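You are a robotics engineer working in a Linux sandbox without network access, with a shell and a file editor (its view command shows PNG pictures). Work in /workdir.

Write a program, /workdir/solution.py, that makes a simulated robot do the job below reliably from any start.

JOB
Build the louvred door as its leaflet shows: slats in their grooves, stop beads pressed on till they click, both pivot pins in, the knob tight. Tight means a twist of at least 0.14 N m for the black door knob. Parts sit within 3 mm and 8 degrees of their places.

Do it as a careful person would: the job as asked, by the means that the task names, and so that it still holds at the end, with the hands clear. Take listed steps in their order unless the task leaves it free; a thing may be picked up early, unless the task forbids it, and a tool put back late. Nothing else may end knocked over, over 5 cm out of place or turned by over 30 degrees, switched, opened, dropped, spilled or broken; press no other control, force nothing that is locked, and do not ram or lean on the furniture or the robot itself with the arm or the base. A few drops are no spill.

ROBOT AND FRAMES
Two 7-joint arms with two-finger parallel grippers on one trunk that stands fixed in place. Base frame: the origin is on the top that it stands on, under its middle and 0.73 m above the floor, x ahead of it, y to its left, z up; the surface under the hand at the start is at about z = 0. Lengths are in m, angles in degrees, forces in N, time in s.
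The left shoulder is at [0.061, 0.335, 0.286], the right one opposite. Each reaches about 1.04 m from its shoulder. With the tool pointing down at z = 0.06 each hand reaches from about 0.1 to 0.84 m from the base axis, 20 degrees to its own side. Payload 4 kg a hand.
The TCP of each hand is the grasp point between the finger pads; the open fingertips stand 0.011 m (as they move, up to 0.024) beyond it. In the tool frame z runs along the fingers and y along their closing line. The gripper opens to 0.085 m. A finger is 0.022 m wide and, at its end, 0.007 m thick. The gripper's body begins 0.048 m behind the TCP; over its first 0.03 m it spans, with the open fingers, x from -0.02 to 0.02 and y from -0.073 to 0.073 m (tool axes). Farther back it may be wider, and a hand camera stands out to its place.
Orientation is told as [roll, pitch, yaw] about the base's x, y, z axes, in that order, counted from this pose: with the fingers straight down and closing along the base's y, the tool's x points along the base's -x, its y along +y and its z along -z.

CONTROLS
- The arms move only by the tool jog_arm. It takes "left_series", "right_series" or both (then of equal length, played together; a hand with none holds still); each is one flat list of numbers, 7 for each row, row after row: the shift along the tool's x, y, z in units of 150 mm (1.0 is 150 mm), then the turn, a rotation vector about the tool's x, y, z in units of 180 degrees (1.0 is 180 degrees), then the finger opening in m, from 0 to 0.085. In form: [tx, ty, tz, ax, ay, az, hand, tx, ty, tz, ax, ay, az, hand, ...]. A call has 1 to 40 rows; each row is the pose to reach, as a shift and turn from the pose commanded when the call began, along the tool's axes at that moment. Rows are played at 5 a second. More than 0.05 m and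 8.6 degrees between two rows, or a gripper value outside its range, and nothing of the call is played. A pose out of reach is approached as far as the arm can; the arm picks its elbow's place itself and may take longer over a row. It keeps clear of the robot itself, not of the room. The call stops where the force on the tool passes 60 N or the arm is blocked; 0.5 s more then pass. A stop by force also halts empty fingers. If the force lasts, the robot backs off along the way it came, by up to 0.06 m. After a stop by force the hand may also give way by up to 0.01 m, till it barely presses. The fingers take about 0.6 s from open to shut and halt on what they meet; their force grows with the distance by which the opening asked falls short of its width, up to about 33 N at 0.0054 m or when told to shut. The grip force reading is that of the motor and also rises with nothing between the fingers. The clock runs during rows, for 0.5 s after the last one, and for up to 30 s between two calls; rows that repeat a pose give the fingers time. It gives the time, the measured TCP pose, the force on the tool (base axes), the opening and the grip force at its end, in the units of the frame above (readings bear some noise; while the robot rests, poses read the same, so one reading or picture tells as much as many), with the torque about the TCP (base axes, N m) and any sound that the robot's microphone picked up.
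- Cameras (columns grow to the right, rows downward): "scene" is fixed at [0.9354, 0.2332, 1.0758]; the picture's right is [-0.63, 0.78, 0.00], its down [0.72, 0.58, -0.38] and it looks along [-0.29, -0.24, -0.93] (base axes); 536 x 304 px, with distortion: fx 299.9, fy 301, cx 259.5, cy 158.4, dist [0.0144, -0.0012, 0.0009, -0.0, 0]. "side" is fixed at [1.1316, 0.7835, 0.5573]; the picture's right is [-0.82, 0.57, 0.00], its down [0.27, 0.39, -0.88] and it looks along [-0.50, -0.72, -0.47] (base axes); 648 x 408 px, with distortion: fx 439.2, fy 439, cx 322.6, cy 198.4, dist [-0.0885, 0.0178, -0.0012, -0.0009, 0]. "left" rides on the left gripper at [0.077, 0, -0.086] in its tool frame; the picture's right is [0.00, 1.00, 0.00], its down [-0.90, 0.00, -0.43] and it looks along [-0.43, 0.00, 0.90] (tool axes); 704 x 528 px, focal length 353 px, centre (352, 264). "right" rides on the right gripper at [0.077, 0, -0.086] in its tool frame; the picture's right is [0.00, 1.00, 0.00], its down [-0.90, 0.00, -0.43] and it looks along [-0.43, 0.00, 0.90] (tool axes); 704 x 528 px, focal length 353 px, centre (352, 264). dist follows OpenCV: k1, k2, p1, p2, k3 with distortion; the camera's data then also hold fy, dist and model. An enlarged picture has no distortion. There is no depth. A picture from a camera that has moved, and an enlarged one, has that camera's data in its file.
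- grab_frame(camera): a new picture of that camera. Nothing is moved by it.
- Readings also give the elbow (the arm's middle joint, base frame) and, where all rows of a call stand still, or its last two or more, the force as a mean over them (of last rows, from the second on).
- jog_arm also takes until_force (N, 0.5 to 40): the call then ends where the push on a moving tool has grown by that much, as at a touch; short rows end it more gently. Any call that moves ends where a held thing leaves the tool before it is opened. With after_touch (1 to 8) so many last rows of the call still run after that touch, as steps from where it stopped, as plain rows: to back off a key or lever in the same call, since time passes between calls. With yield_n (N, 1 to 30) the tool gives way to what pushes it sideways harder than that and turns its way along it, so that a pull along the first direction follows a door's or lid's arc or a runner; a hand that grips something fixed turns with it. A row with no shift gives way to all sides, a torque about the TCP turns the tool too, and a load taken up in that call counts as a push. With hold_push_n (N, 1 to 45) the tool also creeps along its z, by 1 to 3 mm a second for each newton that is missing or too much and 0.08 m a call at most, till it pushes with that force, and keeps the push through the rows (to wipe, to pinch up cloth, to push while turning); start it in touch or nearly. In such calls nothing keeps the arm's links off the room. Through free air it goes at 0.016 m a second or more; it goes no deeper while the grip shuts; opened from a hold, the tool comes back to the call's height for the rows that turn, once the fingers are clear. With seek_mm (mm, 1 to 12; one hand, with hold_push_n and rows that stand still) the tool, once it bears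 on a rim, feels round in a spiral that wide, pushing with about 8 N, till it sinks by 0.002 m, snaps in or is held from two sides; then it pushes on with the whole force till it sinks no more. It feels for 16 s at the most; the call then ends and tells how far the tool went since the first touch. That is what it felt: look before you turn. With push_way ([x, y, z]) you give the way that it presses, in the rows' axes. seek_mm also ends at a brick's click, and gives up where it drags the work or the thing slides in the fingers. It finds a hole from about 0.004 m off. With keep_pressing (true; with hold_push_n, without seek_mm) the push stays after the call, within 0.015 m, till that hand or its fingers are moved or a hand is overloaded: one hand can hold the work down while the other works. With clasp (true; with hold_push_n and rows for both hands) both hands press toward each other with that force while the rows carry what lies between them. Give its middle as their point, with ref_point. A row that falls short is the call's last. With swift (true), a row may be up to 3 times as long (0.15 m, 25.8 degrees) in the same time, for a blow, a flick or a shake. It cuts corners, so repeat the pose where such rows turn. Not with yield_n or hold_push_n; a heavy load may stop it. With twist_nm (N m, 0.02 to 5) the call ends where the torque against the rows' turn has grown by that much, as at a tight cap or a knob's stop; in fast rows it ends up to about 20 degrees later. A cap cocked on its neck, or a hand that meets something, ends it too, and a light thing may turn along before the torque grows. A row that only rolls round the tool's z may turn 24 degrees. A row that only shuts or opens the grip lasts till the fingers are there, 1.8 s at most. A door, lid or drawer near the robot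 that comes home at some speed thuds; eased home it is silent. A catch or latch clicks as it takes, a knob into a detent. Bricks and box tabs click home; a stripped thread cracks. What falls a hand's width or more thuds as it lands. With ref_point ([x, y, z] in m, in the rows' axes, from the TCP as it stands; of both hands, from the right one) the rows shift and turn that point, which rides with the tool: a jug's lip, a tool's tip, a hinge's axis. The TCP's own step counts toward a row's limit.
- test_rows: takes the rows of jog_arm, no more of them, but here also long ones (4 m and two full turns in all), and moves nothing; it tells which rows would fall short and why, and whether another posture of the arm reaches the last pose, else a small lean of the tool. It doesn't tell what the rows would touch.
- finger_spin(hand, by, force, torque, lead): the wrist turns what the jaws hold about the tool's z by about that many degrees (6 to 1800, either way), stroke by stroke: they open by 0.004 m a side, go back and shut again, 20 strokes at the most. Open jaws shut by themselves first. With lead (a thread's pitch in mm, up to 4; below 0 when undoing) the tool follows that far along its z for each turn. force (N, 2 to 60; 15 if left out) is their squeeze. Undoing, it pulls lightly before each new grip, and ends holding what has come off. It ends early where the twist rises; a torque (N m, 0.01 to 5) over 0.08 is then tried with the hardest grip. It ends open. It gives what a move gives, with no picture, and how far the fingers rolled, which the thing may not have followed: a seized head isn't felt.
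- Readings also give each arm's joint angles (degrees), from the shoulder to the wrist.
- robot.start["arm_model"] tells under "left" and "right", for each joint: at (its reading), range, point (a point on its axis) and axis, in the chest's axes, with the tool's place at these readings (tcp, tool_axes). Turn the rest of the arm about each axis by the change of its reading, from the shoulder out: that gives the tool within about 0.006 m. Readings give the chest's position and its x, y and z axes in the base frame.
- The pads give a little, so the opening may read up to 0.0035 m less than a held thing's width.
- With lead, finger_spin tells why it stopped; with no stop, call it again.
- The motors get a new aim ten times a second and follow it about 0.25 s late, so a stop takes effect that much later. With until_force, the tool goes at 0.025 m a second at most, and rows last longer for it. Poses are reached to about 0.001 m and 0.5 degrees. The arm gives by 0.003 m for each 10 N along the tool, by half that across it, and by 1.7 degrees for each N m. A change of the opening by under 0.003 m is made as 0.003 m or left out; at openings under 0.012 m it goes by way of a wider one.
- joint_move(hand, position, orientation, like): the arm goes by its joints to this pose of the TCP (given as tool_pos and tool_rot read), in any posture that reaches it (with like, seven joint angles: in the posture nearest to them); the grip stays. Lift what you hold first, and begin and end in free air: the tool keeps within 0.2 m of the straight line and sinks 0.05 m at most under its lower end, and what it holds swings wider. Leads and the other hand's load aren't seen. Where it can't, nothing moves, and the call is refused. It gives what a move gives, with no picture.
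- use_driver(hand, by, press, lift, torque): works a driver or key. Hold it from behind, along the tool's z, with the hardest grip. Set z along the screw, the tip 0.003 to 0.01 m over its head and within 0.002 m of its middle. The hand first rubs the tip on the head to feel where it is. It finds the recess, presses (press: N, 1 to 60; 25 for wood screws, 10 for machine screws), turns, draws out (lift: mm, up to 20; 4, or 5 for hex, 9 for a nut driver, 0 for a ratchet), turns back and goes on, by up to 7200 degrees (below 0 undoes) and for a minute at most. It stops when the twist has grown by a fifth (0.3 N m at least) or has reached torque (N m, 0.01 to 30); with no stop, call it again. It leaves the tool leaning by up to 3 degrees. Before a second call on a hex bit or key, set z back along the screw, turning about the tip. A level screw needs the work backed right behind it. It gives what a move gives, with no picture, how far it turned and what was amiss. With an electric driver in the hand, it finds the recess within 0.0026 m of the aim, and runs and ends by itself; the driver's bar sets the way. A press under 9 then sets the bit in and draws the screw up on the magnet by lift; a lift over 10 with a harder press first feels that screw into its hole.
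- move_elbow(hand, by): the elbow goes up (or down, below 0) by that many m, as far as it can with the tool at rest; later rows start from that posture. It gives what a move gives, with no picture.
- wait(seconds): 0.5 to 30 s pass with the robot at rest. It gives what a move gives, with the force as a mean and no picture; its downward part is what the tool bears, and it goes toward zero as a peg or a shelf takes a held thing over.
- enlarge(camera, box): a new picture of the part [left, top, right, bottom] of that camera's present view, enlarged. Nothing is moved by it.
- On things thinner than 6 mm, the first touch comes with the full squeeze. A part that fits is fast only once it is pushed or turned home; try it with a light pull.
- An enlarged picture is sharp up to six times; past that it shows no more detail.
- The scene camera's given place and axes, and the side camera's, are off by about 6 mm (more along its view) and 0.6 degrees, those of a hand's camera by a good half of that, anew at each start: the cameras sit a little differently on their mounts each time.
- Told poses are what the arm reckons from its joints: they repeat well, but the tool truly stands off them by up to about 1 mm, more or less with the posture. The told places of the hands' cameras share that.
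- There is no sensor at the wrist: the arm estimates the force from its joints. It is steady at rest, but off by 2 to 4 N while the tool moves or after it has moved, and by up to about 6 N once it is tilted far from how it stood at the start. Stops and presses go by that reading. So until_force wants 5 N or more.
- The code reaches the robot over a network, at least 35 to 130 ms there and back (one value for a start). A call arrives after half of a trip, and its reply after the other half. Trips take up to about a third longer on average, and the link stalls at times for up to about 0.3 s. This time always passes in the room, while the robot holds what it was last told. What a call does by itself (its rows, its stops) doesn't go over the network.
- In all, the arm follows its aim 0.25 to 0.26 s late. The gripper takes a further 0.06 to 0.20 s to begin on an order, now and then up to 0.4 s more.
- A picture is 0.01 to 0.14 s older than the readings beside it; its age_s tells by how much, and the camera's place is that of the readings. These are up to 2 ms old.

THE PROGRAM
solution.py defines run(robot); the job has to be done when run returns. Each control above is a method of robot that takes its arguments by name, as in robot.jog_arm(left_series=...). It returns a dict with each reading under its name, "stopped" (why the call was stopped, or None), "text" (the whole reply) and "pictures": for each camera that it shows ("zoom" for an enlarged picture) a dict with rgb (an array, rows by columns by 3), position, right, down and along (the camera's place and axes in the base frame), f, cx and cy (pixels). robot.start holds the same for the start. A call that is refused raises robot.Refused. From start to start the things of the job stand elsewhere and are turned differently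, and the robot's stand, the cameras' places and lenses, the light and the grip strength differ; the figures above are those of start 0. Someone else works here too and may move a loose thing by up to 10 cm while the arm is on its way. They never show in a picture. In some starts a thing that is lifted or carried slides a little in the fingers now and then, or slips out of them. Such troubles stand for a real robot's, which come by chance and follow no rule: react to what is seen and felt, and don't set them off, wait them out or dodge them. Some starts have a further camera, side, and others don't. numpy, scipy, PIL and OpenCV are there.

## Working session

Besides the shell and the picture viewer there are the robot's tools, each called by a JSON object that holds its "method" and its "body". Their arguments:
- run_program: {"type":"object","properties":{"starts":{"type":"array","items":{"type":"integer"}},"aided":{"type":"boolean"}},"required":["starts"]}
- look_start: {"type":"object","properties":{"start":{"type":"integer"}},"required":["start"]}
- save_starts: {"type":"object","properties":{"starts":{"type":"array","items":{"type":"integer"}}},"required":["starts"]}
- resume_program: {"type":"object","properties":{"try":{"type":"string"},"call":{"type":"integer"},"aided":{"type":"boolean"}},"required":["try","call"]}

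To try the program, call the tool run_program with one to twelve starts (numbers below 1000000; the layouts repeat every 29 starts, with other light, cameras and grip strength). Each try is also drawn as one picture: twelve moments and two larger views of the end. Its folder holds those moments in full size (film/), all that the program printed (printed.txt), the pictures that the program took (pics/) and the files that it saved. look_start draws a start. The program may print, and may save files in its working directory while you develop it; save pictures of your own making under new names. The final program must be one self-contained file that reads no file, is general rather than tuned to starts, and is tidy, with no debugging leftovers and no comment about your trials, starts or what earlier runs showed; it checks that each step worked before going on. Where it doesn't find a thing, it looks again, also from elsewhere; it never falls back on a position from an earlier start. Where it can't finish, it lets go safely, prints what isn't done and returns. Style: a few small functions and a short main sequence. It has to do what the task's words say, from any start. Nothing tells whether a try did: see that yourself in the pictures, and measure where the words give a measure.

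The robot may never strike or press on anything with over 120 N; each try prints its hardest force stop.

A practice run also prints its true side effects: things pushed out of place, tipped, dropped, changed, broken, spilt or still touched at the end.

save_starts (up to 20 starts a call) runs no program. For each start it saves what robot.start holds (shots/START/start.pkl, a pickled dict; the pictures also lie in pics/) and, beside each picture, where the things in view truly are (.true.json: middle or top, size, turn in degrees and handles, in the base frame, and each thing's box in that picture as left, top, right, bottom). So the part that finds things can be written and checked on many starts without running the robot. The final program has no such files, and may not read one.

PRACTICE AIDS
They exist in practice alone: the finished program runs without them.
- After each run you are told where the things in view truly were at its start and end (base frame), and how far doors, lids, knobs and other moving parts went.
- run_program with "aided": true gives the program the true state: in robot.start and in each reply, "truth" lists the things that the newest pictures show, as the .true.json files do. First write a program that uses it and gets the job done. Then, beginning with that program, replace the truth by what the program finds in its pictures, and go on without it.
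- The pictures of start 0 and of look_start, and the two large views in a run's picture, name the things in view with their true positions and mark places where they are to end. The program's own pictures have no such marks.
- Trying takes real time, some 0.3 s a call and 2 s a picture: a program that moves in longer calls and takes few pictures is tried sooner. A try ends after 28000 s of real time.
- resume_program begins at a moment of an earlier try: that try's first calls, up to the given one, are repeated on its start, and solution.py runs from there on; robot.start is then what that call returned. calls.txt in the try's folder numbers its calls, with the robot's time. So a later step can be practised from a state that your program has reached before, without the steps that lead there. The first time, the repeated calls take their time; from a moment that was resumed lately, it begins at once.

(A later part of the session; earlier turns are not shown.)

{"method": "run_program", "body": {"starts": [145,147,150,152,155,157,159,161,163,167,170,172]}}

```text
start 145: the program ran to its end; ended at 913 s after 460 calls; force stops 0; side effects: none; picture: runs/037_start145/film.png
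truly, at the start (base frame, m): white louvre slat middle [0.555, -0.196, 0.028], turned 180.0 degrees; white louvre slat middle [0.555, -0.226, 0.028], turned 180.0 degrees; white louvre slat middle [0.555, -0.256, 0.028], turned 180.0 degrees; white louvre slat middle [0.555, -0.286, 0.028], turned 180.0 degrees; white louvre slat middle [0.555, -0.316, 0.028], turned 180.0 degrees; white louvre slat middle [0.555, -0.346, 0.028], turned 180.0 degrees; white louvre slat middle [0.555, 0.316, 0.028], turned 180.0 degrees; white louvre slat middle [0.555, 0.346, 0.028], turned 180.0 degrees; white louvre slat middle [0.555, 0.376, 0.028], turned 180.0 degrees; white louvre slat middle [0.555, 0.406, 0.028], turned 180.0 degrees; white louvre slat middle [0.555, 0.436, 0.028], turned 180.0 degrees; white louvre slat middle [0.555, 0.466, 0.028], turned 180.0 degrees; pivot pin middle [0.691, -0.274, 0.029], turned 0.0 degrees; pivot pin middle [0.691, 0.394, 0.029], turned 180.0 degrees; green stop bead middle [0.765, -0.26, 0.025], turned 90.0 degrees; green stop bead middle [0.765, -0.065, 0.025], turned 90.0 degrees
truly, at the end (base frame, m): white louvre slat middle [0.584, -0.097, 0.043], turned 90.0 degrees; white louvre slat middle [0.584, -0.073, 0.043], turned 90.0 degrees; white louvre slat middle [0.585, -0.049, 0.043], turned 90.0 degrees; white louvre slat middle [0.584, -0.025, 0.043], turned 90.0 degrees; white louvre slat middle [0.585, 0.0, 0.043], turned 90.0 degrees; white louvre slat middle [0.586, 0.023, 0.043], turned 90.0 degrees; white louvre slat middle [0.585, 0.095, 0.043], turned 90.0 degrees; white louvre slat middle [0.585, 0.119, 0.043], turned 90.0 degrees; white louvre slat middle [0.585, 0.143, 0.043], turned 90.0 degrees; white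 louvre slat middle [0.585, 0.167, 0.043], turned 90.0 degrees; white louvre slat middle [0.585, 0.192, 0.043], turned 90.0 degrees; white louvre slat middle [0.585, 0.216, 0.043], turned 90.0 degrees; pivot pin middle [0.675, -0.148, 0.043], turned -11.0 degrees; pivot pin middle [0.677, 0.267, 0.043], turned -171.0 degrees; green stop bead middle [0.668, -0.037, 0.066], turned 90.0 degrees; green stop bead middle [0.502, -0.036, 0.066], turned 90.0 degrees
The door is built.

start 147: the program ran to its end; ended at 943 s after 482 calls; force stops 0; side effects: none; picture: runs/037_start147/film.png
truly, at the start (base frame, m): white louvre slat middle [0.555, -0.246, 0.028], turned 180.0 degrees; white louvre slat middle [0.555, -0.276, 0.028], turned 180.0 degrees; white louvre slat middle [0.555, -0.306, 0.028], turned 180.0 degrees; white louvre slat middle [0.555, -0.336, 0.028], turned 180.0 degrees; white louvre slat middle [0.555, -0.366, 0.028], turned 180.0 degrees; white louvre slat middle [0.555, -0.396, 0.028], turned 180.0 degrees; white louvre slat middle [0.555, 0.266, 0.028], turned 180.0 degrees; white louvre slat middle [0.555, 0.296, 0.028], turned 180.0 degrees; white louvre slat middle [0.555, 0.326, 0.028], turned 180.0 degrees; white louvre slat middle [0.555, 0.356, 0.028], turned 180.0 degrees; white louvre slat middle [0.555, 0.386, 0.028], turned 180.0 degrees; white louvre slat middle [0.555, 0.416, 0.028], turned 180.0 degrees; pivot pin middle [0.691, -0.324, 0.029], turned 0.0 degrees; pivot pin middle [0.691, 0.344, 0.029], turned 180.0 degrees; green stop bead middle [0.765, -0.31, 0.025], turned 90.0 degrees; green stop bead middle [0.765, -0.115, 0.025], turned 90.0 degrees
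truly, at the end (base frame, m): white louvre slat middle [0.585, -0.147, 0.043], turned 90.0 degrees; white louvre slat middle [0.585, -0.123, 0.043], turned 90.0 degrees; white louvre slat middle [0.585, -0.099, 0.043], turned 90.0 degrees; white louvre slat middle [0.585, -0.075, 0.043], turned 90.0 degrees; white louvre slat middle [0.585, -0.051, 0.043], turned 90.0 degrees; white louvre slat middle [0.584, -0.027, 0.043], turned 90.0 degrees; white louvre slat middle [0.584, 0.045, 0.043], turned 90.0 degrees; white louvre slat middle [0.584, 0.069, 0.043], turned 90.0 degrees; white louvre slat middle [0.585, 0.093, 0.043], turned 90.0 degrees; white louvre slat middle [0.584, 0.117, 0.043], turned 90.0 degrees; white louvre slat middle [0.584, 0.141, 0.043], turned 90.0 degrees; white louvre slat middle [0.584, 0.165, 0.043], turned 90.0 degrees; pivot pin middle [0.675, -0.198, 0.043], turned -12.0 degrees; pivot pin middle [0.676, 0.217, 0.043], turned -169.0 degrees; green stop bead middle [0.668, -0.087, 0.066], turned 90.0 degrees; green stop bead middle [0.502, -0.087, 0.066], turned 90.0 degrees
a slat slid in the fingers; trying again
the right hand was stopped: stopped in row 3 (right hand): the held thing left the tool; the commanded pose is now the measured one; trying again
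The door is built.

start 150: the program ran to its end; ended at 1316 s after 705 calls; force stops 0; side effects: none; picture: runs/037_start150/film.png
truly, at the start (base frame, m): white louvre slat middle [0.555, -0.296, 0.028], turned 180.0 degrees; white louvre slat middle [0.555, -0.326, 0.028], turned 180.0 degrees; white louvre slat middle [0.555, -0.356, 0.028], turned 180.0 degrees; white louvre slat middle [0.555, -0.386, 0.028], turned 180.0 degrees; white louvre slat middle [0.555, -0.416, 0.028], turned 180.0 degrees; white louvre slat middle [0.555, -0.446, 0.028], turned 180.0 degrees; white louvre slat middle [0.555, 0.216, 0.028], turned 180.0 degrees; white louvre slat middle [0.555, 0.246, 0.028], turned 180.0 degrees; white louvre slat middle [0.555, 0.276, 0.028], turned 180.0 degrees; white louvre slat middle [0.555, 0.306, 0.028], turned 180.0 degrees; white louvre slat middle [0.555, 0.336, 0.028], turned 180.0 degrees; white louvre slat middle [0.555, 0.366, 0.028], turned 180.0 degrees; pivot pin middle [0.691, -0.374, 0.029], turned 0.0 degrees; pivot pin middle [0.691, 0.294, 0.029], turned 180.0 degrees; green stop bead middle [0.765, -0.36, 0.025], turned 90.0 degrees; green stop bead middle [0.765, -0.165, 0.025], turned 90.0 degrees
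truly, at the end (base frame, m): white louvre slat middle [0.587, -0.197, 0.043], turned 90.0 degrees; white louvre slat middle [0.587, -0.173, 0.043], turned 90.0 degrees; white louvre slat middle [0.587, -0.149, 0.043], turned 90.0 degrees; white louvre slat middle [0.586, -0.125, 0.043], turned 90.0 degrees; white louvre slat middle [0.586, -0.101, 0.043], turned 90.0 degrees; white louvre slat middle [0.586, -0.077, 0.043], turned 90.0 degrees; white louvre slat middle [0.586, -0.005, 0.043], turned 90.0 degrees; white louvre slat middle [0.586, 0.019, 0.043], turned 90.0 degrees; white louvre slat middle [0.585, 0.043, 0.043], turned 90.0 degrees; white louvre slat middle [0.586, 0.067, 0.043], turned 90.0 degrees; white louvre slat middle [0.586, 0.091, 0.043], turned 90.0 degrees; white louvre slat middle [0.586, 0.115, 0.043], turned 90.0 degrees; pivot pin middle [0.677, -0.247, 0.043], turned -9.0 degrees; pivot pin middle [0.675, 0.168, 0.043], turned -168.0 degrees; green stop bead middle [0.669, -0.136, 0.066], turned 90.0 degrees; green stop bead middle [0.503, -0.137, 0.066], turned 90.0 degrees
a slat slid in the fingers; trying again
a slat slid in the fingers; trying again
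the left hand was stopped: stopped in row 5 (left hand): the held thing left the tool; the commanded pose is now the measured one; trying again
the left hand was stopped: stopped in row 4 (left hand): the held thing left the tool; the commanded pose is now the measured one; trying again
a slat slid in the fingers; trying again
a slat slid in the fingers; trying again
a slat slid in the fingers; trying again
a slat slid in the fingers; trying again
The door is built.

start 152: the program ran to its end; ended at 767 s after 468 calls; force stops 0; side effects: none; picture: runs/037_start152/film.png
truly, at the start (base frame, m): white louvre slat middle [0.505, -0.146, 0.028], turned -180.0 degrees; white louvre slat middle [0.505, -0.176, 0.028], turned -180.0 degrees; white louvre slat middle [0.505, -0.206, 0.028], turned -180.0 degrees; white louvre slat middle [0.505, -0.236, 0.028], turned -180.0 degrees; white louvre slat middle [0.505, -0.266, 0.028], turned -180.0 degrees; white louvre slat middle [0.505, -0.296, 0.028], turned -180.0 degrees; white louvre slat middle [0.505, 0.366, 0.028], turned -180.0 degrees; white louvre slat middle [0.505, 0.396, 0.028], turned -180.0 degrees; white louvre slat middle [0.505, 0.426, 0.028], turned -180.0 degrees; white louvre slat middle [0.505, 0.456, 0.028], turned -180.0 degrees; white louvre slat middle [0.505, 0.486, 0.028], turned -180.0 degrees; white louvre slat middle [0.505, 0.516, 0.028], turned -180.0 degrees; pivot pin middle [0.641, -0.224, 0.029], turned 0.0 degrees; pivot pin middle [0.641, 0.444, 0.029], turned 180.0 degrees; green stop bead middle [0.715, -0.21, 0.025], turned 90.0 degrees; green stop bead middle [0.715, -0.015, 0.025], turned 90.0 degrees
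truly, at the end (base frame, m): white louvre slat middle [0.539, 0.002, 0.063], turned 100.0 degrees; white louvre slat middle [0.534, -0.046, 0.043], turned 90.0 degrees; white louvre slat middle [0.534, 0.05, 0.043], turned 90.0 degrees; white louvre slat middle [0.533, -0.022, 0.043], turned 90.0 degrees; white louvre slat middle [0.534, 0.002, 0.043], turned 90.0 degrees; white louvre slat middle [0.533, 0.026, 0.043], turned 90.0 degrees; white louvre slat middle [0.534, 0.146, 0.043], turned 90.0 degrees; white louvre slat middle [0.535, 0.17, 0.043], turned 90.0 degrees; white louvre slat middle [0.534, 0.194, 0.043], turned 90.0 degrees; white louvre slat middle [0.535, 0.218, 0.043], turned 90.0 degrees; white louvre slat middle [0.534, 0.242, 0.043], turned 90.0 degrees; white louvre slat middle [0.534, 0.266, 0.043], turned 90.0 degrees; pivot pin middle [0.64, -0.224, 0.029], turned 0.0 degrees; pivot pin middle [0.641, 0.444, 0.029], turned 180.0 degrees; green stop bead middle [0.715, -0.21, 0.025], turned 90.0 degrees; green stop bead middle [0.715, -0.015, 0.025], turned 90.0 degrees
a slat slid in the fingers; trying again
the right hand was stopped: stopped in row 5 (right hand): the held thing left the tool; the commanded pose is now the measured one; trying again
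the right hand was stopped: stopped in row 4 (right hand): the held thing left the tool; the commanded pose is now the measured one; trying again
a slat has to be laid flat first; trying again
a slat is not home; trying again
the fingers missed a slat; trying again
the fingers missed a slat; trying again
the fingers missed a slat; trying again
Not finished: the fingers missed a slat. Not fitted: {'knob': 1, 'stop bead': 4, 'pivot pin': 2, 'slat': 2}

start 155: the program ran to its end; ended at 867 s after 424 calls; force stops 0; side effects: none; picture: runs/037_start155/film.png
truly, at the start (base frame, m): white louvre slat middle [0.555, -0.346, 0.028], turned -180.0 degrees; white louvre slat middle [0.555, -0.376, 0.028], turned -180.0 degrees; white louvre slat middle [0.555, -0.406, 0.028], turned -180.0 degrees; white louvre slat middle [0.555, -0.436, 0.028], turned -180.0 degrees; white louvre slat middle [0.555, -0.466, 0.028], turned -180.0 degrees; white louvre slat middle [0.555, -0.496, 0.028], turned -180.0 degrees; white louvre slat middle [0.555, 0.166, 0.028], turned -180.0 degrees; white louvre slat middle [0.555, 0.196, 0.028], turned -180.0 degrees; white louvre slat middle [0.555, 0.226, 0.028], turned -180.0 degrees; white louvre slat middle [0.555, 0.256, 0.028], turned -180.0 degrees; white louvre slat middle [0.555, 0.286, 0.028], turned -180.0 degrees; white louvre slat middle [0.555, 0.316, 0.028], turned -180.0 degrees; pivot pin middle [0.691, -0.424, 0.029], turned 0.0 degrees; pivot pin middle [0.691, 0.244, 0.029], turned 180.0 degrees; green stop bead middle [0.765, -0.41, 0.025], turned 90.0 degrees; green stop bead middle [0.765, -0.215, 0.025], turned 90.0 degrees
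truly, at the end (base frame, m): white louvre slat middle [0.584, -0.247, 0.043], turned 90.0 degrees; white louvre slat middle [0.585, -0.223, 0.043], turned 90.0 degrees; white louvre slat middle [0.584, -0.199, 0.043], turned 90.0 degrees; white louvre slat middle [0.585, -0.175, 0.043], turned 90.0 degrees; white louvre slat middle [0.586, -0.151, 0.043], turned 90.0 degrees; white louvre slat middle [0.586, -0.127, 0.043], turned 90.0 degrees; white louvre slat middle [0.586, -0.055, 0.043], turned 90.0 degrees; white louvre slat middle [0.586, -0.031, 0.043], turned 90.0 degrees; white louvre slat middle [0.586, -0.007, 0.043], turned 90.0 degrees; white louvre slat middle [0.587, 0.017, 0.043], turned 90.0 degrees; white louvre slat middle [0.587, 0.041, 0.043], turned 90.0 degrees; white louvre slat middle [0.587, 0.065, 0.043], turned 90.0 degrees; pivot pin middle [0.675, -0.299, 0.043], turned -10.0 degrees; pivot pin middle [0.677, 0.116, 0.043], turned -169.0 degrees; green stop bead middle [0.668, -0.187, 0.066], turned 90.0 degrees; green stop bead middle [0.502, -0.187, 0.066], turned 90.0 degrees
The door is built.

start 157: the program ran to its end; ended at 947 s after 463 calls; force stops 0; side effects: none; picture: runs/037_start157/film.png
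truly, at the start (base frame, m): white louvre slat middle [0.605, -0.246, 0.028], turned -178.0 degrees; white louvre slat middle [0.605, -0.276, 0.028], turned -178.0 degrees; white louvre slat middle [0.605, -0.306, 0.028], turned -178.0 degrees; white louvre slat middle [0.605, -0.336, 0.028], turned -178.0 degrees; white louvre slat middle [0.605, -0.366, 0.028], turned -178.0 degrees; white louvre slat middle [0.605, -0.396, 0.028], turned -178.0 degrees; white louvre slat middle [0.605, 0.266, 0.028], turned -178.0 degrees; white louvre slat middle [0.605, 0.296, 0.028], turned -178.0 degrees; white louvre slat middle [0.605, 0.326, 0.028], turned -178.0 degrees; white louvre slat middle [0.605, 0.356, 0.028], turned -178.0 degrees; white louvre slat middle [0.605, 0.386, 0.028], turned -178.0 degrees; white louvre slat middle [0.605, 0.416, 0.028], turned -178.0 degrees; pivot pin middle [0.741, -0.324, 0.029], turned 0.0 degrees; pivot pin middle [0.741, 0.344, 0.029], turned 180.0 degrees; green stop bead middle [0.815, -0.31, 0.025], turned 90.0 degrees; green stop bead middle [0.815, -0.115, 0.025], turned 90.0 degrees
truly, at the end (base frame, m): white louvre slat middle [0.636, -0.147, 0.043], turned 90.0 degrees; white louvre slat middle [0.636, -0.123, 0.043], turned 90.0 degrees; white louvre slat middle [0.636, -0.099, 0.043], turned 90.0 degrees; white louvre slat middle [0.635, -0.075, 0.043], turned 90.0 degrees; white louvre slat middle [0.636, -0.051, 0.043], turned 90.0 degrees; white louvre slat middle [0.636, -0.027, 0.043], turned 90.0 degrees; white louvre slat middle [0.635, 0.045, 0.043], turned 90.0 degrees; white louvre slat middle [0.637, 0.069, 0.043], turned 90.0 degrees; white louvre slat middle [0.635, 0.093, 0.043], turned 90.0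 degrees; white louvre slat middle [0.636, 0.117, 0.043], turned 90.0 degrees; white louvre slat middle [0.636, 0.141, 0.043], turned 90.0 degrees; white louvre slat middle [0.636, 0.165, 0.043], turned 90.0 degrees; pivot pin middle [0.727, -0.198, 0.043], turned -10.0 degrees; pivot pin middle [0.727, 0.217, 0.043], turned -170.0 degrees; green stop bead middle [0.719, -0.086, 0.066], turned 90.0 degrees; green stop bead middle [0.553, -0.086, 0.066], turned 90.0 degrees
The door is built.

start 159: the program ran to its end; ended at 894 s after 533 calls; force stops 0; side effects: none; picture: runs/037_start159/film.png
truly, at the start (base frame, m): white louvre slat middle [0.505, -0.196, 0.028], turned -180.0 degrees; white louvre slat middle [0.505, -0.226, 0.028], turned -180.0 degrees; white louvre slat middle [0.505, -0.256, 0.028], turned -180.0 degrees; white louvre slat middle [0.505, -0.286, 0.028], turned -180.0 degrees; white louvre slat middle [0.505, -0.316, 0.028], turned -180.0 degrees; white louvre slat middle [0.505, -0.346, 0.028], turned -180.0 degrees; white louvre slat middle [0.505, 0.316, 0.028], turned -180.0 degrees; white louvre slat middle [0.505, 0.346, 0.028], turned -180.0 degrees; white louvre slat middle [0.505, 0.376, 0.028], turned -180.0 degrees; white louvre slat middle [0.505, 0.406, 0.028], turned -180.0 degrees; white louvre slat middle [0.505, 0.436, 0.028], turned -180.0 degrees; white louvre slat middle [0.505, 0.466, 0.028], turned -180.0 degrees; pivot pin middle [0.641, -0.274, 0.029], turned 0.0 degrees; pivot pin middle [0.641, 0.394, 0.029], turned 180.0 degrees; green stop bead middle [0.715, -0.26, 0.025], turned 90.0 degrees; green stop bead middle [0.715, -0.065, 0.025], turned 90.0 degrees
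truly, at the end (base frame, m): white louvre slat middle [0.484, -0.174, 0.022], turned 88.0 degrees; white louvre slat middle [0.534, -0.096, 0.043], turned 90.0 degrees; white louvre slat middle [0.534, -0.072, 0.043], turned 90.0 degrees; white louvre slat middle [0.535, -0.048, 0.043], turned 90.0 degrees; white louvre slat middle [0.534, -0.024, 0.043], turned 90.0 degrees; white louvre slat middle [0.534, 0.0, 0.043], turned 90.0 degrees; white louvre slat middle [0.534, 0.096, 0.043], turned 90.0 degrees; white louvre slat middle [0.534, 0.12, 0.043], turned 90.0 degrees; white louvre slat middle [0.534, 0.144, 0.043], turned 90.0 degrees; white louvre slat middle [0.534, 0.168, 0.043], turned 90.0 degrees; white louvre slat middle [0.535, 0.192, 0.043], turned 90.0 degrees; white louvre slat middle [0.534, 0.216, 0.043], turned 90.0 degrees; pivot pin middle [0.641, -0.274, 0.029], turned 0.0 degrees; pivot pin middle [0.641, 0.394, 0.029], turned 180.0 degrees; green stop bead middle [0.715, -0.26, 0.025], turned 90.0 degrees; green stop bead middle [0.715, -0.065, 0.025], turned 90.0 degrees
the left hand was stopped: stopped in row 5 (left hand): the held thing left the tool; the commanded pose is now the measured one; trying again
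the right hand was stopped: stopped in row 5 (right hand): the held thing left the tool; the commanded pose is now the measured one; trying again
the right hand was stopped: stopped in row 4 (right hand): the held thing left the tool; the commanded pose is now the measured one; trying again
the right hand was stopped: stopped in row 3 (right hand): the held thing left the tool; the commanded pose is now the measured one; trying again
the right hand was stopped: stopped in row 4 (right hand): the held thing left the tool; the commanded pose is now the measured one; trying again
a slat slid in the fingers; trying again
a slat slid in the fingers; trying again
a slat is lost or cannot be gripped; trying again
a slat is lost or cannot be gripped; trying again
a slat is lost or cannot be gripped; trying again
a slat is lost or cannot be gripped; trying again
a slat is lost or cannot be gripped; trying again
Not finished: a slat is lost or cannot be gripped. Not fitted: {'knob': 1, 'stop bead': 4, 'pivot pin': 2, 'slat': 1}

start 161: the program ran to its end; ended at 1078 s after 550 calls; force stops 0; side effects: none; picture: runs/037_start161/film.png
truly, at the start (base frame, m): white louvre slat middle [0.605, -0.246, 0.028], turned -178.0 degrees; white louvre slat middle [0.605, -0.276, 0.028], turned -178.0 degrees; white louvre slat middle [0.605, -0.306, 0.028], turned -178.0 degrees; white louvre slat middle [0.605, -0.336, 0.028], turned -178.0 degrees; white louvre slat middle [0.605, -0.366, 0.028], turned -178.0 degrees; white louvre slat middle [0.605, -0.396, 0.028], turned -178.0 degrees; white louvre slat middle [0.605, 0.266, 0.028], turned -178.0 degrees; white louvre slat middle [0.605, 0.296, 0.028], turned -178.0 degrees; white louvre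 slat middle [0.605, 0.326, 0.028], turned -178.0 degrees; white louvre slat middle [0.605, 0.356, 0.028], turned -178.0 degrees; white louvre slat middle [0.605, 0.386, 0.028], turned -178.0 degrees; white louvre slat middle [0.605, 0.416, 0.028], turned -178.0 degrees; pivot pin middle [0.741, -0.324, 0.029], turned 0.0 degrees; pivot pin middle [0.741, 0.344, 0.029], turned 180.0 degrees; green stop bead middle [0.815, -0.31, 0.025], turned 90.0 degrees; green stop bead middle [0.815, -0.115, 0.025], turned 90.0 degrees
truly, at the end (base frame, m): white louvre slat middle [0.636, -0.145, 0.043], turned 90.0 degrees; white louvre slat middle [0.636, -0.121, 0.043], turned 90.0 degrees; white louvre slat middle [0.636, -0.097, 0.043], turned 90.0 degrees; white louvre slat middle [0.636, -0.073, 0.043], turned 90.0 degrees; white louvre slat middle [0.637, -0.049, 0.043], turned 90.0 degrees; white louvre slat middle [0.636, -0.025, 0.043], turned 90.0 degrees; white louvre slat middle [0.636, 0.047, 0.043], turned 90.0 degrees; white louvre slat middle [0.637, 0.071, 0.043], turned 90.0 degrees; white louvre slat middle [0.635, 0.095, 0.043], turned 90.0 degrees; white louvre slat middle [0.636, 0.119, 0.043], turned 90.0 degrees; white louvre slat middle [0.636, 0.143, 0.043], turned 90.0 degrees; white louvre slat middle [0.636, 0.167, 0.043], turned 90.0 degrees; pivot pin middle [0.726, -0.197, 0.043], turned -11.0 degrees; pivot pin middle [0.727, 0.218, 0.043], turned -167.0 degrees; green stop bead middle [0.719, -0.085, 0.066], turned 90.0 degrees; green stop bead middle [0.553, -0.085, 0.066], turned 90.0 degrees
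a slat slid in the fingers; trying again
a slat slid in the fingers; trying again
a slat slid in the fingers; trying again
The door is built.

start 163: the program ran to its end; ended at 855 s after 421 calls; force stops 0; side effects: none; picture: runs/037_start163/film.png
truly, at the start (base frame, m): white louvre slat middle [0.555, -0.246, 0.028], turned 180.0 degrees; white louvre slat middle [0.555, -0.276, 0.028], turned 180.0 degrees; white louvre slat middle [0.555, -0.306, 0.028], turned 180.0 degrees; white louvre slat middle [0.555, -0.336, 0.028], turned 180.0 degrees; white louvre slat middle [0.555, -0.366, 0.028], turned 180.0 degrees; white louvre slat middle [0.555, -0.396, 0.028], turned 180.0 degrees; white louvre slat middle [0.555, 0.266, 0.028], turned 180.0 degrees; white louvre slat middle [0.555, 0.296, 0.028], turned 180.0 degrees; white louvre slat middle [0.555, 0.326, 0.028], turned 180.0 degrees; white louvre slat middle [0.555, 0.356, 0.028], turned 180.0 degrees; white louvre slat middle [0.555, 0.386, 0.028], turned 180.0 degrees; white louvre slat middle [0.555, 0.416, 0.028], turned 180.0 degrees; pivot pin middle [0.691, -0.324, 0.029], turned 0.0 degrees; pivot pin middle [0.691, 0.344, 0.029], turned 180.0 degrees; green stop bead middle [0.765, -0.31, 0.025], turned 90.0 degrees; green stop bead middle [0.765, -0.115, 0.025], turned 90.0 degrees
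truly, at the end (base frame, m): white louvre slat middle [0.586, -0.147, 0.043], turned 90.0 degrees; white louvre slat middle [0.587, -0.123, 0.043], turned 90.0 degrees; white louvre slat middle [0.586, -0.099, 0.043], turned 90.0 degrees; white louvre slat middle [0.586, -0.075, 0.043], turned 90.0 degrees; white louvre slat middle [0.586, -0.051, 0.043], turned 90.0 degrees; white louvre slat middle [0.586, -0.027, 0.043], turned 90.0 degrees; white louvre slat middle [0.586, 0.045, 0.043], turned 90.0 degrees; white louvre slat middle [0.586, 0.069, 0.043], turned 90.0 degrees; white louvre slat middle [0.586, 0.093, 0.043], turned 90.0 degrees; white louvre slat middle [0.587, 0.117, 0.043], turned 90.0 degrees; white louvre slat middle [0.586, 0.141, 0.043], turned 90.0 degrees; white louvre slat middle [0.586, 0.165, 0.043], turned 90.0 degrees; pivot pin middle [0.677, -0.199, 0.043], turned -10.0 degrees; pivot pin middle [0.677, 0.217, 0.043], turned -170.0 degrees; green stop bead middle [0.669, -0.087, 0.066], turned 90.0 degrees; green stop bead middle [0.503, -0.087, 0.066], turned 90.0 degrees
The door is built.

start 167: the program ran to its end; ended at 900 s after 448 calls; force stops 0; side effects: none; picture: runs/037_start167/film.png
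truly, at the start (base frame, m): white louvre slat middle [0.555, -0.246, 0.028], turned 180.0 degrees; white louvre slat middle [0.555, -0.276, 0.028], turned 180.0 degrees; white louvre slat middle [0.555, -0.306, 0.028], turned 180.0 degrees; white louvre slat middle [0.555, -0.336, 0.028], turned 180.0 degrees; white louvre slat middle [0.555, -0.366, 0.028], turned 180.0 degrees; white louvre slat middle [0.555, -0.396, 0.028], turned 180.0 degrees; white louvre slat middle [0.555, 0.266, 0.028], turned 180.0 degrees; white louvre slat middle [0.555, 0.296, 0.028], turned 180.0 degrees; white louvre slat middle [0.555, 0.326, 0.028], turned 180.0 degrees; white louvre slat middle [0.555, 0.356, 0.028], turned 180.0 degrees; white louvre slat middle [0.555, 0.386, 0.028], turned 180.0 degrees; white louvre slat middle [0.555, 0.416, 0.028], turned 180.0 degrees; pivot pin middle [0.691, -0.324, 0.029], turned 0.0 degrees; pivot pin middle [0.691, 0.344, 0.029], turned 180.0 degrees; green stop bead middle [0.765, -0.31, 0.025], turned 90.0 degrees; green stop bead middle [0.765, -0.115, 0.025], turned 90.0 degrees
truly, at the end (base frame, m): white louvre slat middle [0.585, -0.146, 0.043], turned 90.0 degrees; white louvre slat middle [0.585, -0.122, 0.043], turned 90.0 degrees; white louvre slat middle [0.584, -0.098, 0.043], turned 90.0 degrees; white louvre slat middle [0.584, -0.074, 0.043], turned 90.0 degrees; white louvre slat middle [0.584, -0.05, 0.043], turned 90.0 degrees; white louvre slat middle [0.585, -0.026, 0.043], turned 90.0 degrees; white louvre slat middle [0.584, 0.046, 0.043], turned 90.0 degrees; white louvre slat middle [0.585, 0.07, 0.043], turned 90.0 degrees; white louvre slat middle [0.584, 0.094, 0.043], turned 90.0 degrees; white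 louvre slat middle [0.585, 0.118, 0.043], turned 90.0 degrees; white louvre slat middle [0.584, 0.142, 0.043], turned 90.0 degrees; white louvre slat middle [0.585, 0.166, 0.043], turned 90.0 degrees; pivot pin middle [0.675, -0.197, 0.043], turned -12.0 degrees; pivot pin middle [0.675, 0.219, 0.043], turned -168.0 degrees; green stop bead middle [0.667, -0.085, 0.066], turned 90.0 degrees; green stop bead middle [0.501, -0.085, 0.066], turned 90.0 degrees
The door is built.

start 170: the program ran to its end; ended at 1033 s after 516 calls; force stops 0; side effects: none; picture: runs/037_start170/film.png
truly, at the start (base frame, m): white louvre slat middle [0.555, -0.246, 0.028], turned -178.0 degrees; white louvre slat middle [0.555, -0.276, 0.028], turned -178.0 degrees; white louvre slat middle [0.555, -0.306, 0.028], turned -178.0 degrees; white louvre slat middle [0.555, -0.336, 0.028], turned -178.0 degrees; white louvre slat middle [0.555, -0.366, 0.028], turned -178.0 degrees; white louvre slat middle [0.555, -0.396, 0.028], turned -178.0 degrees; white louvre slat middle [0.555, 0.266, 0.028], turned -178.0 degrees; white louvre slat middle [0.555, 0.296, 0.028], turned -178.0 degrees; white louvre slat middle [0.555, 0.326, 0.028], turned -178.0 degrees; white louvre slat middle [0.555, 0.356, 0.028], turned -178.0 degrees; white louvre slat middle [0.555, 0.386, 0.028], turned -178.0 degrees; white louvre slat middle [0.555, 0.416, 0.028], turned -178.0 degrees; pivot pin middle [0.691, -0.324, 0.029], turned 0.0 degrees; pivot pin middle [0.691, 0.344, 0.029], turned 180.0 degrees; green stop bead middle [0.765, -0.31, 0.025], turned 90.0 degrees; green stop bead middle [0.765, -0.115, 0.025], turned 90.0 degrees
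truly, at the end (base frame, m): white louvre slat middle [0.586, -0.146, 0.043], turned 90.0 degrees; white louvre slat middle [0.585, -0.122, 0.043], turned 90.0 degrees; white louvre slat middle [0.585, -0.098, 0.043], turned 90.0 degrees; white louvre slat middle [0.585, -0.074, 0.043], turned 90.0 degrees; white louvre slat middle [0.585, -0.05, 0.043], turned 90.0 degrees; white louvre slat middle [0.586, -0.026, 0.043], turned 90.0 degrees; white louvre slat middle [0.585, 0.046, 0.043], turned 90.0 degrees; white louvre slat middle [0.586, 0.07, 0.043], turned 90.0 degrees; white louvre slat middle [0.585, 0.094, 0.043], turned 90.0 degrees; white louvre slat middle [0.586, 0.118, 0.043], turned 90.0 degrees; white louvre slat middle [0.586, 0.142, 0.043], turned 90.0 degrees; white louvre slat middle [0.586, 0.166, 0.043], turned 90.0 degrees; pivot pin middle [0.676, -0.198, 0.043], turned -10.0 degrees; pivot pin middle [0.676, 0.218, 0.043], turned -169.0 degrees; green stop bead middle [0.669, -0.086, 0.066], turned 90.0 degrees; green stop bead middle [0.503, -0.086, 0.066], turned 90.0 degrees
the right hand was stopped: stopped in row 3 (right hand): the held thing left the tool; the commanded pose is now the measured one; trying again
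a slat slid in the fingers; trying again
The door is built.

start 172: the program ran to its end; ended at 1154 s after 611 calls; force stops 0; side effects: none; picture: runs/037_start172/film.png
truly, at the start (base frame, m): white louvre slat middle [0.555, -0.196, 0.028], turned -177.0 degrees; white louvre slat middle [0.555, -0.226, 0.028], turned -177.0 degrees; white louvre slat middle [0.555, -0.256, 0.028], turned -177.0 degrees; white louvre slat middle [0.555, -0.286, 0.028], turned -177.0 degrees; white louvre slat middle [0.555, -0.316, 0.028], turned -177.0 degrees; white louvre slat middle [0.555, -0.346, 0.028], turned -177.0 degrees; white louvre slat middle [0.555, 0.316, 0.028], turned -177.0 degrees; white louvre slat middle [0.555, 0.346, 0.028], turned -177.0 degrees; white louvre slat middle [0.555, 0.376, 0.028], turned -177.0 degrees; white louvre slat middle [0.555, 0.406, 0.028], turned -177.0 degrees; white louvre slat middle [0.555, 0.436, 0.028], turned -177.0 degrees; white louvre slat middle [0.555, 0.466, 0.028], turned -177.0 degrees; pivot pin middle [0.691, -0.274, 0.029], turned 0.0 degrees; pivot pin middle [0.691, 0.394, 0.029], turned 180.0 degrees; green stop bead middle [0.765, -0.26, 0.025], turned 90.0 degrees; green stop bead middle [0.765, -0.065, 0.025], turned 90.0 degrees
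truly, at the end (base frame, m): white louvre slat middle [0.584, -0.096, 0.043], turned 90.0 degrees; white louvre slat middle [0.584, -0.072, 0.043], turned 90.0 degrees; white louvre slat middle [0.539, -0.222, 0.025], turned 87.0 degrees; white louvre slat middle [0.584, -0.048, 0.043], turned 90.0 degrees; white louvre slat middle [0.585, -0.024, 0.043], turned 90.0 degrees; white louvre slat middle [0.585, 0.0, 0.043], turned 90.0 degrees; white louvre slat middle [0.584, 0.096, 0.043], turned 90.0 degrees; white louvre slat middle [0.584, 0.12, 0.043], turned 90.0 degrees; white louvre slat middle [0.584, 0.144, 0.043], turned 90.0 degrees; white louvre slat middle [0.584, 0.168, 0.043], turned 90.0 degrees; white louvre slat middle [0.584, 0.192, 0.043], turned 90.0 degrees; white louvre slat middle [0.584, 0.216, 0.043], turned 90.0 degrees; pivot pin middle [0.691, -0.274, 0.029], turned 0.0 degrees; pivot pin middle [0.691, 0.394, 0.029], turned 180.0 degrees; green stop bead middle [0.765, -0.26, 0.025], turned 90.0 degrees; green stop bead middle [0.765, -0.065, 0.025], turned 90.0 degrees
a slat slid in the fingers; trying again
a slat slid in the fingers; trying again
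the right hand was stopped: stopped in row 4 (right hand): the held thing left the tool; the commanded pose is now the measured one; trying again
the right hand was stopped: stopped in row 5 (right hand): the held thing left the tool; the commanded pose is now the measured one; trying again
a slat is lost or cannot be gripped; trying again
a slat is not where it was; trying again
a slat is lost or cannot be gripped; trying again
the fingers missed a slat; trying again
a slat is lost or cannot be gripped; trying again
Not finished: a slat is not where it was. Not fitted: {'knob': 1, 'stop bead': 4, 'pivot pin': 2, 'slat': 1}
```

```bash
cd /workdir; cat dev/hook.py; cat dev/dv.py; cat dev/build.sh; cat dev/drop.py; ls runs/037_start159 runs/037_start159/pics | head -40; wc -l runs/037_start1{52,59,72}/calls.txt
```

```text
import pickle, time as _time
np.set_printoptions(precision=2, suppress=True, linewidth=200)
def log(*a): print(*[round(float(v), 2) if isinstance(v, (float, np.floating)) else v for v in a])
def save(name, d):
    d = dict(d)
    for k, v in d.items():
        if isinstance(v, View):
            d[k] = dict(v.__dict__); d[k]['rgb'] = v.rgb.astype(np.float16)
    pickle.dump(d, open(name + '.pkl', 'wb'))
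_move = Hand.move
def _logged(self, *way, **kw):
    r = _move(self, *way, **kw)
    extra = [l for l in r['text'].split('\n') if not l.startswith(('left_', 'right_', 'time', 'chest', 'hardest press', 'left joints', 'right joints', 'stops so far', 'heard: snap'))]
    if extra or r['stopped']: print('   !', self.side, r['time'], extra, self.force, r[self.side + '_joint angles'])
    return r
Hand.move = _logged
def keep(hands, name='state'):
    print('KEEP', name, max(h.reply['time'] for h in hands))
    pickle.dump([(h.lens, h.door, h.grip, [s.filled for s in h.kit], h.gain) for h in hands], open(name + '.pkl', 'wb'))
def restore(robot, path):
    st = pickle.load(open(path, 'rb')); s0 = pickle.load(open('/workdir/shots/0/start.pkl', 'rb'))
    robot.start.setdefault('arm_model', s0['arm_model'])
    robot.start['pictures'] = {**s0['pictures'], **robot.start.get('pictures', {})}
    kit = lay_out_kit()
    hands = [Hand(robot, 'left', kit), Hand(robot, 'right', kit)]
    hands[0].other, hands[1].other = hands[1], hands[0]
    for h, s in zip(hands, st): h.lens, h.door, h.grip = s[:3]; h.gain = s[4]
    for spot, f in zip(kit, st[0][3]): spot.filled = f
    return hands
_run = run
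def run(robot):
    import sys, io
    out, sys.stdout = sys.stdout, open('log.txt', 'w', buffering=1)
    try: _run(robot)
    finally:
        sys.stdout = out
        print(''.join(l for l in open('log.txt') if l.startswith(('The door', 'Not fin', 'GAVE'))))
import sys,glob,pickle,json,time; sys.path.insert(0,'/workdir/dev')
import builtins
src=''.join(open(f).read() for f in sorted(glob.glob('/workdir/dev/p[0-9]_*.py')))
exec(src)
np.set_printoptions(precision=2,suppress=True,linewidth=200)
def log(*a): print(*[round(float(v), 2) if isinstance(v, (float, np.floating)) else v for v in a])
def save(*a): pass
def rd(f):
    d=pickle.load(open(f,'rb'))
    for k,v in d.items():
        if isinstance(v,dict) and 'rgb' in v:
            w=View.__new__(View); w.__dict__.update(v); w.rgb=w.rgb.astype(np.float32); d[k]=w
    return d
def pic(f):
    d=json.load(open(f[:-4]+'.json')); d['rgb']=cv2.imread(f)[:,:,::-1].copy(); return d
def draw(view,items,crop=None,s=2,spacing=6,blockers=False):
    im=cv2.resize(np.clip(view.rgb,0,255).astype(np.uint8)[:,:,::-1].copy(),None,fx=s,fy=s,interpolation=cv2.INTER_CUBIC)
    for (shape,pose,*hid),col in zip(items,[(0,0,255),(0,255,0),(255,0,0),(0,255,255)]*9):
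        p,n=outline(view,shape,pose,spacing,*hid)
        for u in view.project(apply(pose,p)): cv2.circle(im,tuple(int(round(v)) for v in (u+.5)*s-.5),1,col,-1)
    if blockers:
        for b in view.blockers:
            q=view.project(b); q=q[np.isfinite(q[:,0])]; cv2.polylines(im,[((q[hull(q)[0]]+.5)*s).astype(np.int32)],True,(255,255,0))
    if crop: im=im[int(crop[1]*s):int(crop[3]*s),int(crop[0]*s):int(crop[2]*s)]
    return im
def sheet(ims,cols,out='/workdir/m.png'):
    h=max(i.shape[0] for i in ims); w=max(i.shape[1] for i in ims)
    ims=[np.pad(i,((0,h-i.shape[0]),(0,w-i.shape[1]),(0,0))) for i in ims]
    while len(ims)%cols: ims.append(np.zeros_like(ims[0]))
    cv2.imwrite(out,np.vstack([np.hstack(ims[i:i+cols]) for i in range(0,len(ims),cols)]))
class FakeHand:
    def __init__(s,d):
        s.door=d['door']; s.side=d['side']; s.sign=1 if s.side=='left' else -1; s.kit=lay_out_kit()
        for sp,f in zip(s.kit,d['filled']): sp.filled=f
        s.shoulder=np.array([61,335*s.sign,286.]); s.other=s
    reaches=Hand.reaches; strain=Hand.strain
KINDS={k.name:k for k in (SLAT,BEAD,PIN,KNOB)}
#!/bin/bash
cd /workdir; cat dev/p[1-9]_*.py dev/hook.py $@ > solution.py; python -c "import ast;ast.parse(open('solution.py').read());exec(open('solution.py').read())" && date


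# dev only: drop parts on purpose
_pick, _dropped, _rng = pick, {}, None
DROP = {'slat': 0.5, 'stop bead': 1.0, 'pivot pin': 1.0, 'knob': 0.6}
_fresh = [True]
def pick(hand, kind, part, grip):
    global _rng
    if _rng is None: _rng = np.random.default_rng(int(abs(hand.lens[0, 3]) * 1e4))
    held = _pick(hand, kind, part, grip)
    if _fresh[0] and not hand.other.holds():
        _fresh[0] = False
        if _rng.random() < DROP[kind.name]:
            up, side = _rng.uniform(40, 75), _rng.uniform(0, 1) ** 2 * 15
            to = hand.door[:3, 3] - hand.pose[:3, 3]; to[2] = 0
            hand.move(shift(z=up) @ hand.pose, shift(*Z * up + side * to / norm(to)) @ hand.pose, hand.opening + 7, None, None)
            hand.move(0)
            print('DROPPED', kind.name, round(up), round(side))
            raise Trouble('dropped')
    return held
_insist = insist
def insist(hands, step, *args, tries=6):
    _fresh[0] = True
    try:
        _insist(hands, step, *args, tries=min(tries, 4))
    except Trouble as t:
        print('GAVE UP', t); stand_clear(hands)
        if step is fit_next:
            next(s for s in spots(args[0], args[1]) if s.in_door and not s.filled).filled = True
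runs/037_start159:
calls.txt
film
film.png
pics
printed.txt
solution.py

runs/037_start159/pics:
000_left.json
000_left.png
000_right.json
000_right.png
000_scene.json
000_scene.png
000_side.json
000_side.png
005_scene.json
005_scene.png
007_left.json
007_left.png
010_left.json
010_left.png
014_left.json
014_left.png
018_left.json
018_left.png
022_left.json
022_left.png
029_right.json
029_right.png
032_right.json
032_right.png
036_right.json
036_right.png
040_right.json
040_right.png
043_right.json
043_right.png
050_left.json
  468 runs/037_start152/calls.txt
  533 runs/037_start159/calls.txt
  611 runs/037_start172/calls.txt
 1612 total
```

View /workdir/runs/037_start159/film.png

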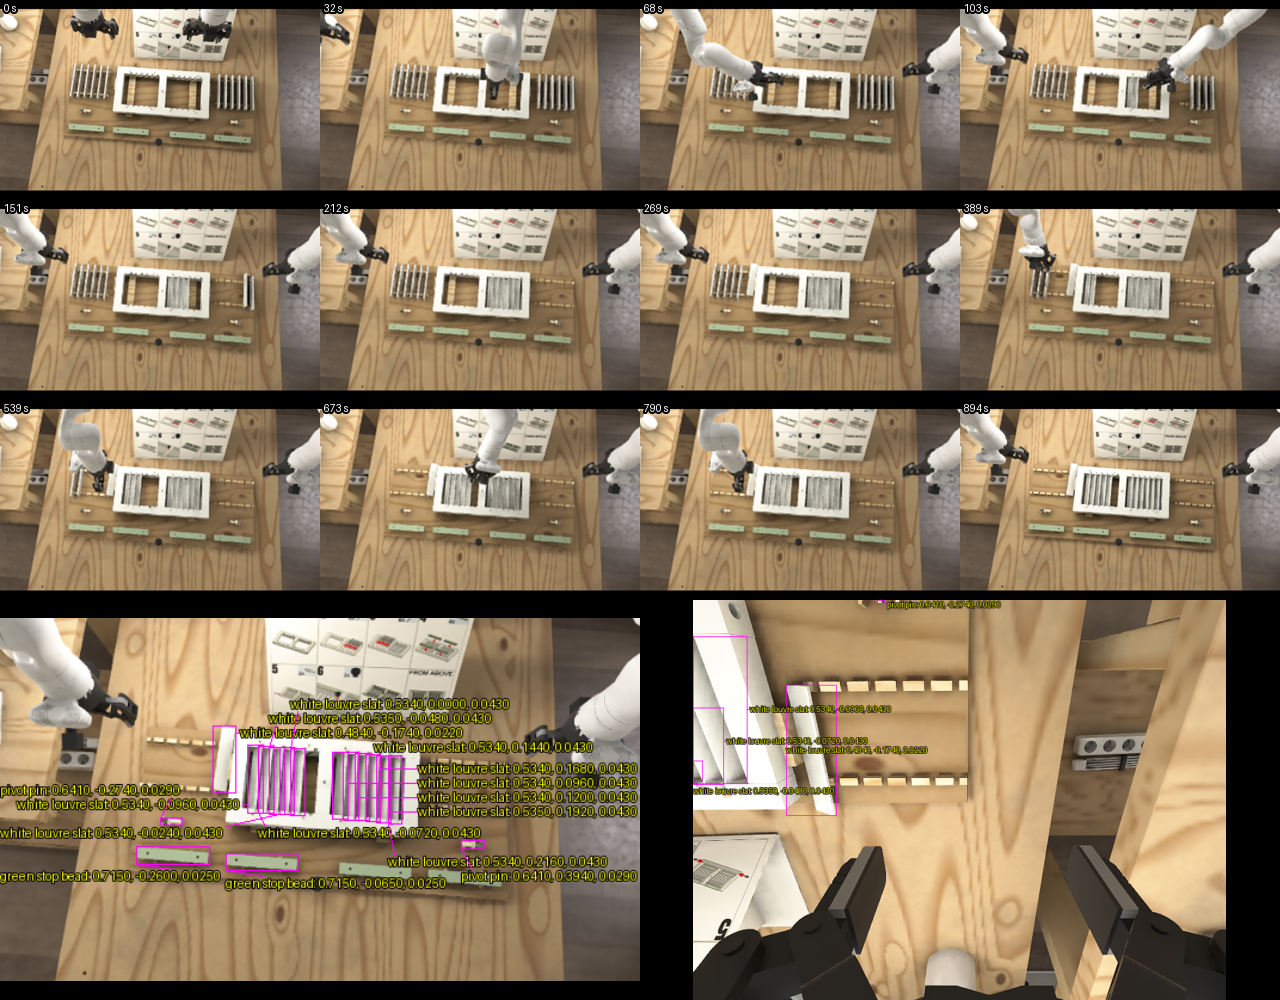

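```bash
cd /workdir; dev/build.sh
```

```text
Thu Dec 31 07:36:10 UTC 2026
```

{"method": "run_program", "body": {"starts": [152,159,172]}}

```text
start 152: the program ran to its end; ended at 935 s after 455 calls; force stops 0; side effects: none; picture: runs/038_start152/film.png
truly, at the start (base frame, m): white louvre slat middle [0.505, -0.146, 0.028], turned -180.0 degrees; white louvre slat middle [0.505, -0.176, 0.028], turned -180.0 degrees; white louvre slat middle [0.505, -0.206, 0.028], turned -180.0 degrees; white louvre slat middle [0.505, -0.236, 0.028], turned -180.0 degrees; white louvre slat middle [0.505, -0.266, 0.028], turned -180.0 degrees; white louvre slat middle [0.505, -0.296, 0.028], turned -180.0 degrees; white louvre slat middle [0.505, 0.366, 0.028], turned -180.0 degrees; white louvre slat middle [0.505, 0.396, 0.028], turned -180.0 degrees; white louvre slat middle [0.505, 0.426, 0.028], turned -180.0 degrees; white louvre slat middle [0.505, 0.456, 0.028], turned -180.0 degrees; white louvre slat middle [0.505, 0.486, 0.028], turned -180.0 degrees; white louvre slat middle [0.505, 0.516, 0.028], turned -180.0 degrees; pivot pin middle [0.641, -0.224, 0.029], turned 0.0 degrees; pivot pin middle [0.641, 0.444, 0.029], turned 180.0 degrees; green stop bead middle [0.715, -0.21, 0.025], turned 90.0 degrees; green stop bead middle [0.715, -0.015, 0.025], turned 90.0 degrees
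truly, at the end (base frame, m): white louvre slat middle [0.536, -0.047, 0.043], turned 90.0 degrees; white louvre slat middle [0.535, -0.023, 0.043], turned 90.0 degrees; white louvre slat middle [0.536, 0.001, 0.043], turned 90.0 degrees; white louvre slat middle [0.536, 0.025, 0.043], turned 90.0 degrees; white louvre slat middle [0.536, 0.049, 0.043], turned 90.0 degrees; white louvre slat middle [0.536, 0.073, 0.043], turned 90.0 degrees; white louvre slat middle [0.536, 0.145, 0.043], turned 90.0 degrees; white louvre slat middle [0.536, 0.169, 0.043], turned 90.0 degrees; white louvre slat middle [0.535, 0.193, 0.043], turned 90.0 degrees; white louvre slat middle [0.535, 0.217, 0.043], turned 90.0 degrees; white louvre slat middle [0.536, 0.241, 0.043], turned 90.0 degrees; white louvre slat middle [0.536, 0.265, 0.043], turned 90.0 degrees; pivot pin middle [0.627, -0.098, 0.043], turned -12.0 degrees; pivot pin middle [0.626, 0.317, 0.043], turned -167.0 degrees; green stop bead middle [0.619, 0.013, 0.066], turned 90.0 degrees; green stop bead middle [0.453, 0.013, 0.066], turned 90.0 degrees
The door is built.

start 159: the program ran to its end; ended at 1130 s after 603 calls; force stops 0; side effects: none; picture: runs/038_start159/film.png
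truly, at the start (base frame, m): white louvre slat middle [0.505, -0.196, 0.028], turned -180.0 degrees; white louvre slat middle [0.505, -0.226, 0.028], turned -180.0 degrees; white louvre slat middle [0.505, -0.256, 0.028], turned -180.0 degrees; white louvre slat middle [0.505, -0.286, 0.028], turned -180.0 degrees; white louvre slat middle [0.505, -0.316, 0.028], turned -180.0 degrees; white louvre slat middle [0.505, -0.346, 0.028], turned -180.0 degrees; white louvre slat middle [0.505, 0.316, 0.028], turned -180.0 degrees; white louvre slat middle [0.505, 0.346, 0.028], turned -180.0 degrees; white louvre slat middle [0.505, 0.376, 0.028], turned -180.0 degrees; white louvre slat middle [0.505, 0.406, 0.028], turned -180.0 degrees; white louvre slat middle [0.505, 0.436, 0.028], turned -180.0 degrees; white louvre slat middle [0.505, 0.466, 0.028], turned -180.0 degrees; pivot pin middle [0.641, -0.274, 0.029], turned 0.0 degrees; pivot pin middle [0.641, 0.394, 0.029], turned 180.0 degrees; green stop bead middle [0.715, -0.26, 0.025], turned 90.0 degrees; green stop bead middle [0.715, -0.065, 0.025], turned 90.0 degrees
truly, at the end (base frame, m): white louvre slat middle [0.534, -0.096, 0.043], turned 90.0 degrees; white louvre slat middle [0.535, -0.072, 0.043], turned 90.0 degrees; white louvre slat middle [0.535, -0.048, 0.043], turned 90.0 degrees; white louvre slat middle [0.535, -0.024, 0.043], turned 90.0 degrees; white louvre slat middle [0.535, 0.0, 0.043], turned 90.0 degrees; white louvre slat middle [0.535, 0.024, 0.043], turned 90.0 degrees; white louvre slat middle [0.536, 0.096, 0.043], turned 90.0 degrees; white louvre slat middle [0.536, 0.12, 0.043], turned 90.0 degrees; white louvre slat middle [0.536, 0.144, 0.043], turned 90.0 degrees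; white louvre slat middle [0.536, 0.168, 0.043], turned 90.0 degrees; white louvre slat middle [0.536, 0.192, 0.043], turned 90.0 degrees; white louvre slat middle [0.535, 0.216, 0.043], turned 90.0 degrees; pivot pin middle [0.626, -0.147, 0.043], turned -12.0 degrees; pivot pin middle [0.627, 0.267, 0.043], turned -170.0 degrees; green stop bead middle [0.618, -0.036, 0.066], turned 90.0 degrees; green stop bead middle [0.452, -0.036, 0.066], turned 90.0 degrees
The door is built.

start 172: the program ran to its end; ended at 910 s after 448 calls; force stops 0; side effects: none; picture: runs/038_start172/film.png
truly, at the start (base frame, m): white louvre slat middle [0.555, -0.196, 0.028], turned -177.0 degrees; white louvre slat middle [0.555, -0.226, 0.028], turned -177.0 degrees; white louvre slat middle [0.555, -0.256, 0.028], turned -177.0 degrees; white louvre slat middle [0.555, -0.286, 0.028], turned -177.0 degrees; white louvre slat middle [0.555, -0.316, 0.028], turned -177.0 degrees; white louvre slat middle [0.555, -0.346, 0.028], turned -177.0 degrees; white louvre slat middle [0.555, 0.316, 0.028], turned -177.0 degrees; white louvre slat middle [0.555, 0.346, 0.028], turned -177.0 degrees; white louvre slat middle [0.555, 0.376, 0.028], turned -177.0 degrees; white louvre slat middle [0.555, 0.406, 0.028], turned -177.0 degrees; white louvre slat middle [0.555, 0.436, 0.028], turned -177.0 degrees; white louvre slat middle [0.555, 0.466, 0.028], turned -177.0 degrees; pivot pin middle [0.691, -0.274, 0.029], turned 0.0 degrees; pivot pin middle [0.691, 0.394, 0.029], turned 180.0 degrees; green stop bead middle [0.765, -0.26, 0.025], turned 90.0 degrees; green stop bead middle [0.765, -0.065, 0.025], turned 90.0 degrees
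truly, at the end (base frame, m): white louvre slat middle [0.585, -0.097, 0.043], turned 90.0 degrees; white louvre slat middle [0.585, -0.073, 0.043], turned 90.0 degrees; white louvre slat middle [0.585, -0.049, 0.043], turned 90.0 degrees; white louvre slat middle [0.585, -0.025, 0.043], turned 90.0 degrees; white louvre slat middle [0.585, -0.001, 0.043], turned 90.0 degrees; white louvre slat middle [0.584, 0.023, 0.043], turned 90.0 degrees; white louvre slat middle [0.585, 0.095, 0.043], turned 90.0 degrees; white louvre slat middle [0.585, 0.119, 0.043], turned 90.0 degrees; white louvre slat middle [0.584, 0.143, 0.043], turned 90.0 degrees; white louvre slat middle [0.585, 0.167, 0.043], turned 90.0 degrees; white louvre slat middle [0.585, 0.191, 0.043], turned 90.0 degrees; white louvre slat middle [0.585, 0.215, 0.043], turned 90.0 degrees; pivot pin middle [0.676, -0.148, 0.043], turned -10.0 degrees; pivot pin middle [0.676, 0.268, 0.043], turned -170.0 degrees; green stop bead middle [0.668, -0.036, 0.066], turned 90.0 degrees; green stop bead middle [0.502, -0.037, 0.066], turned 90.0 degrees
The door is built.
```

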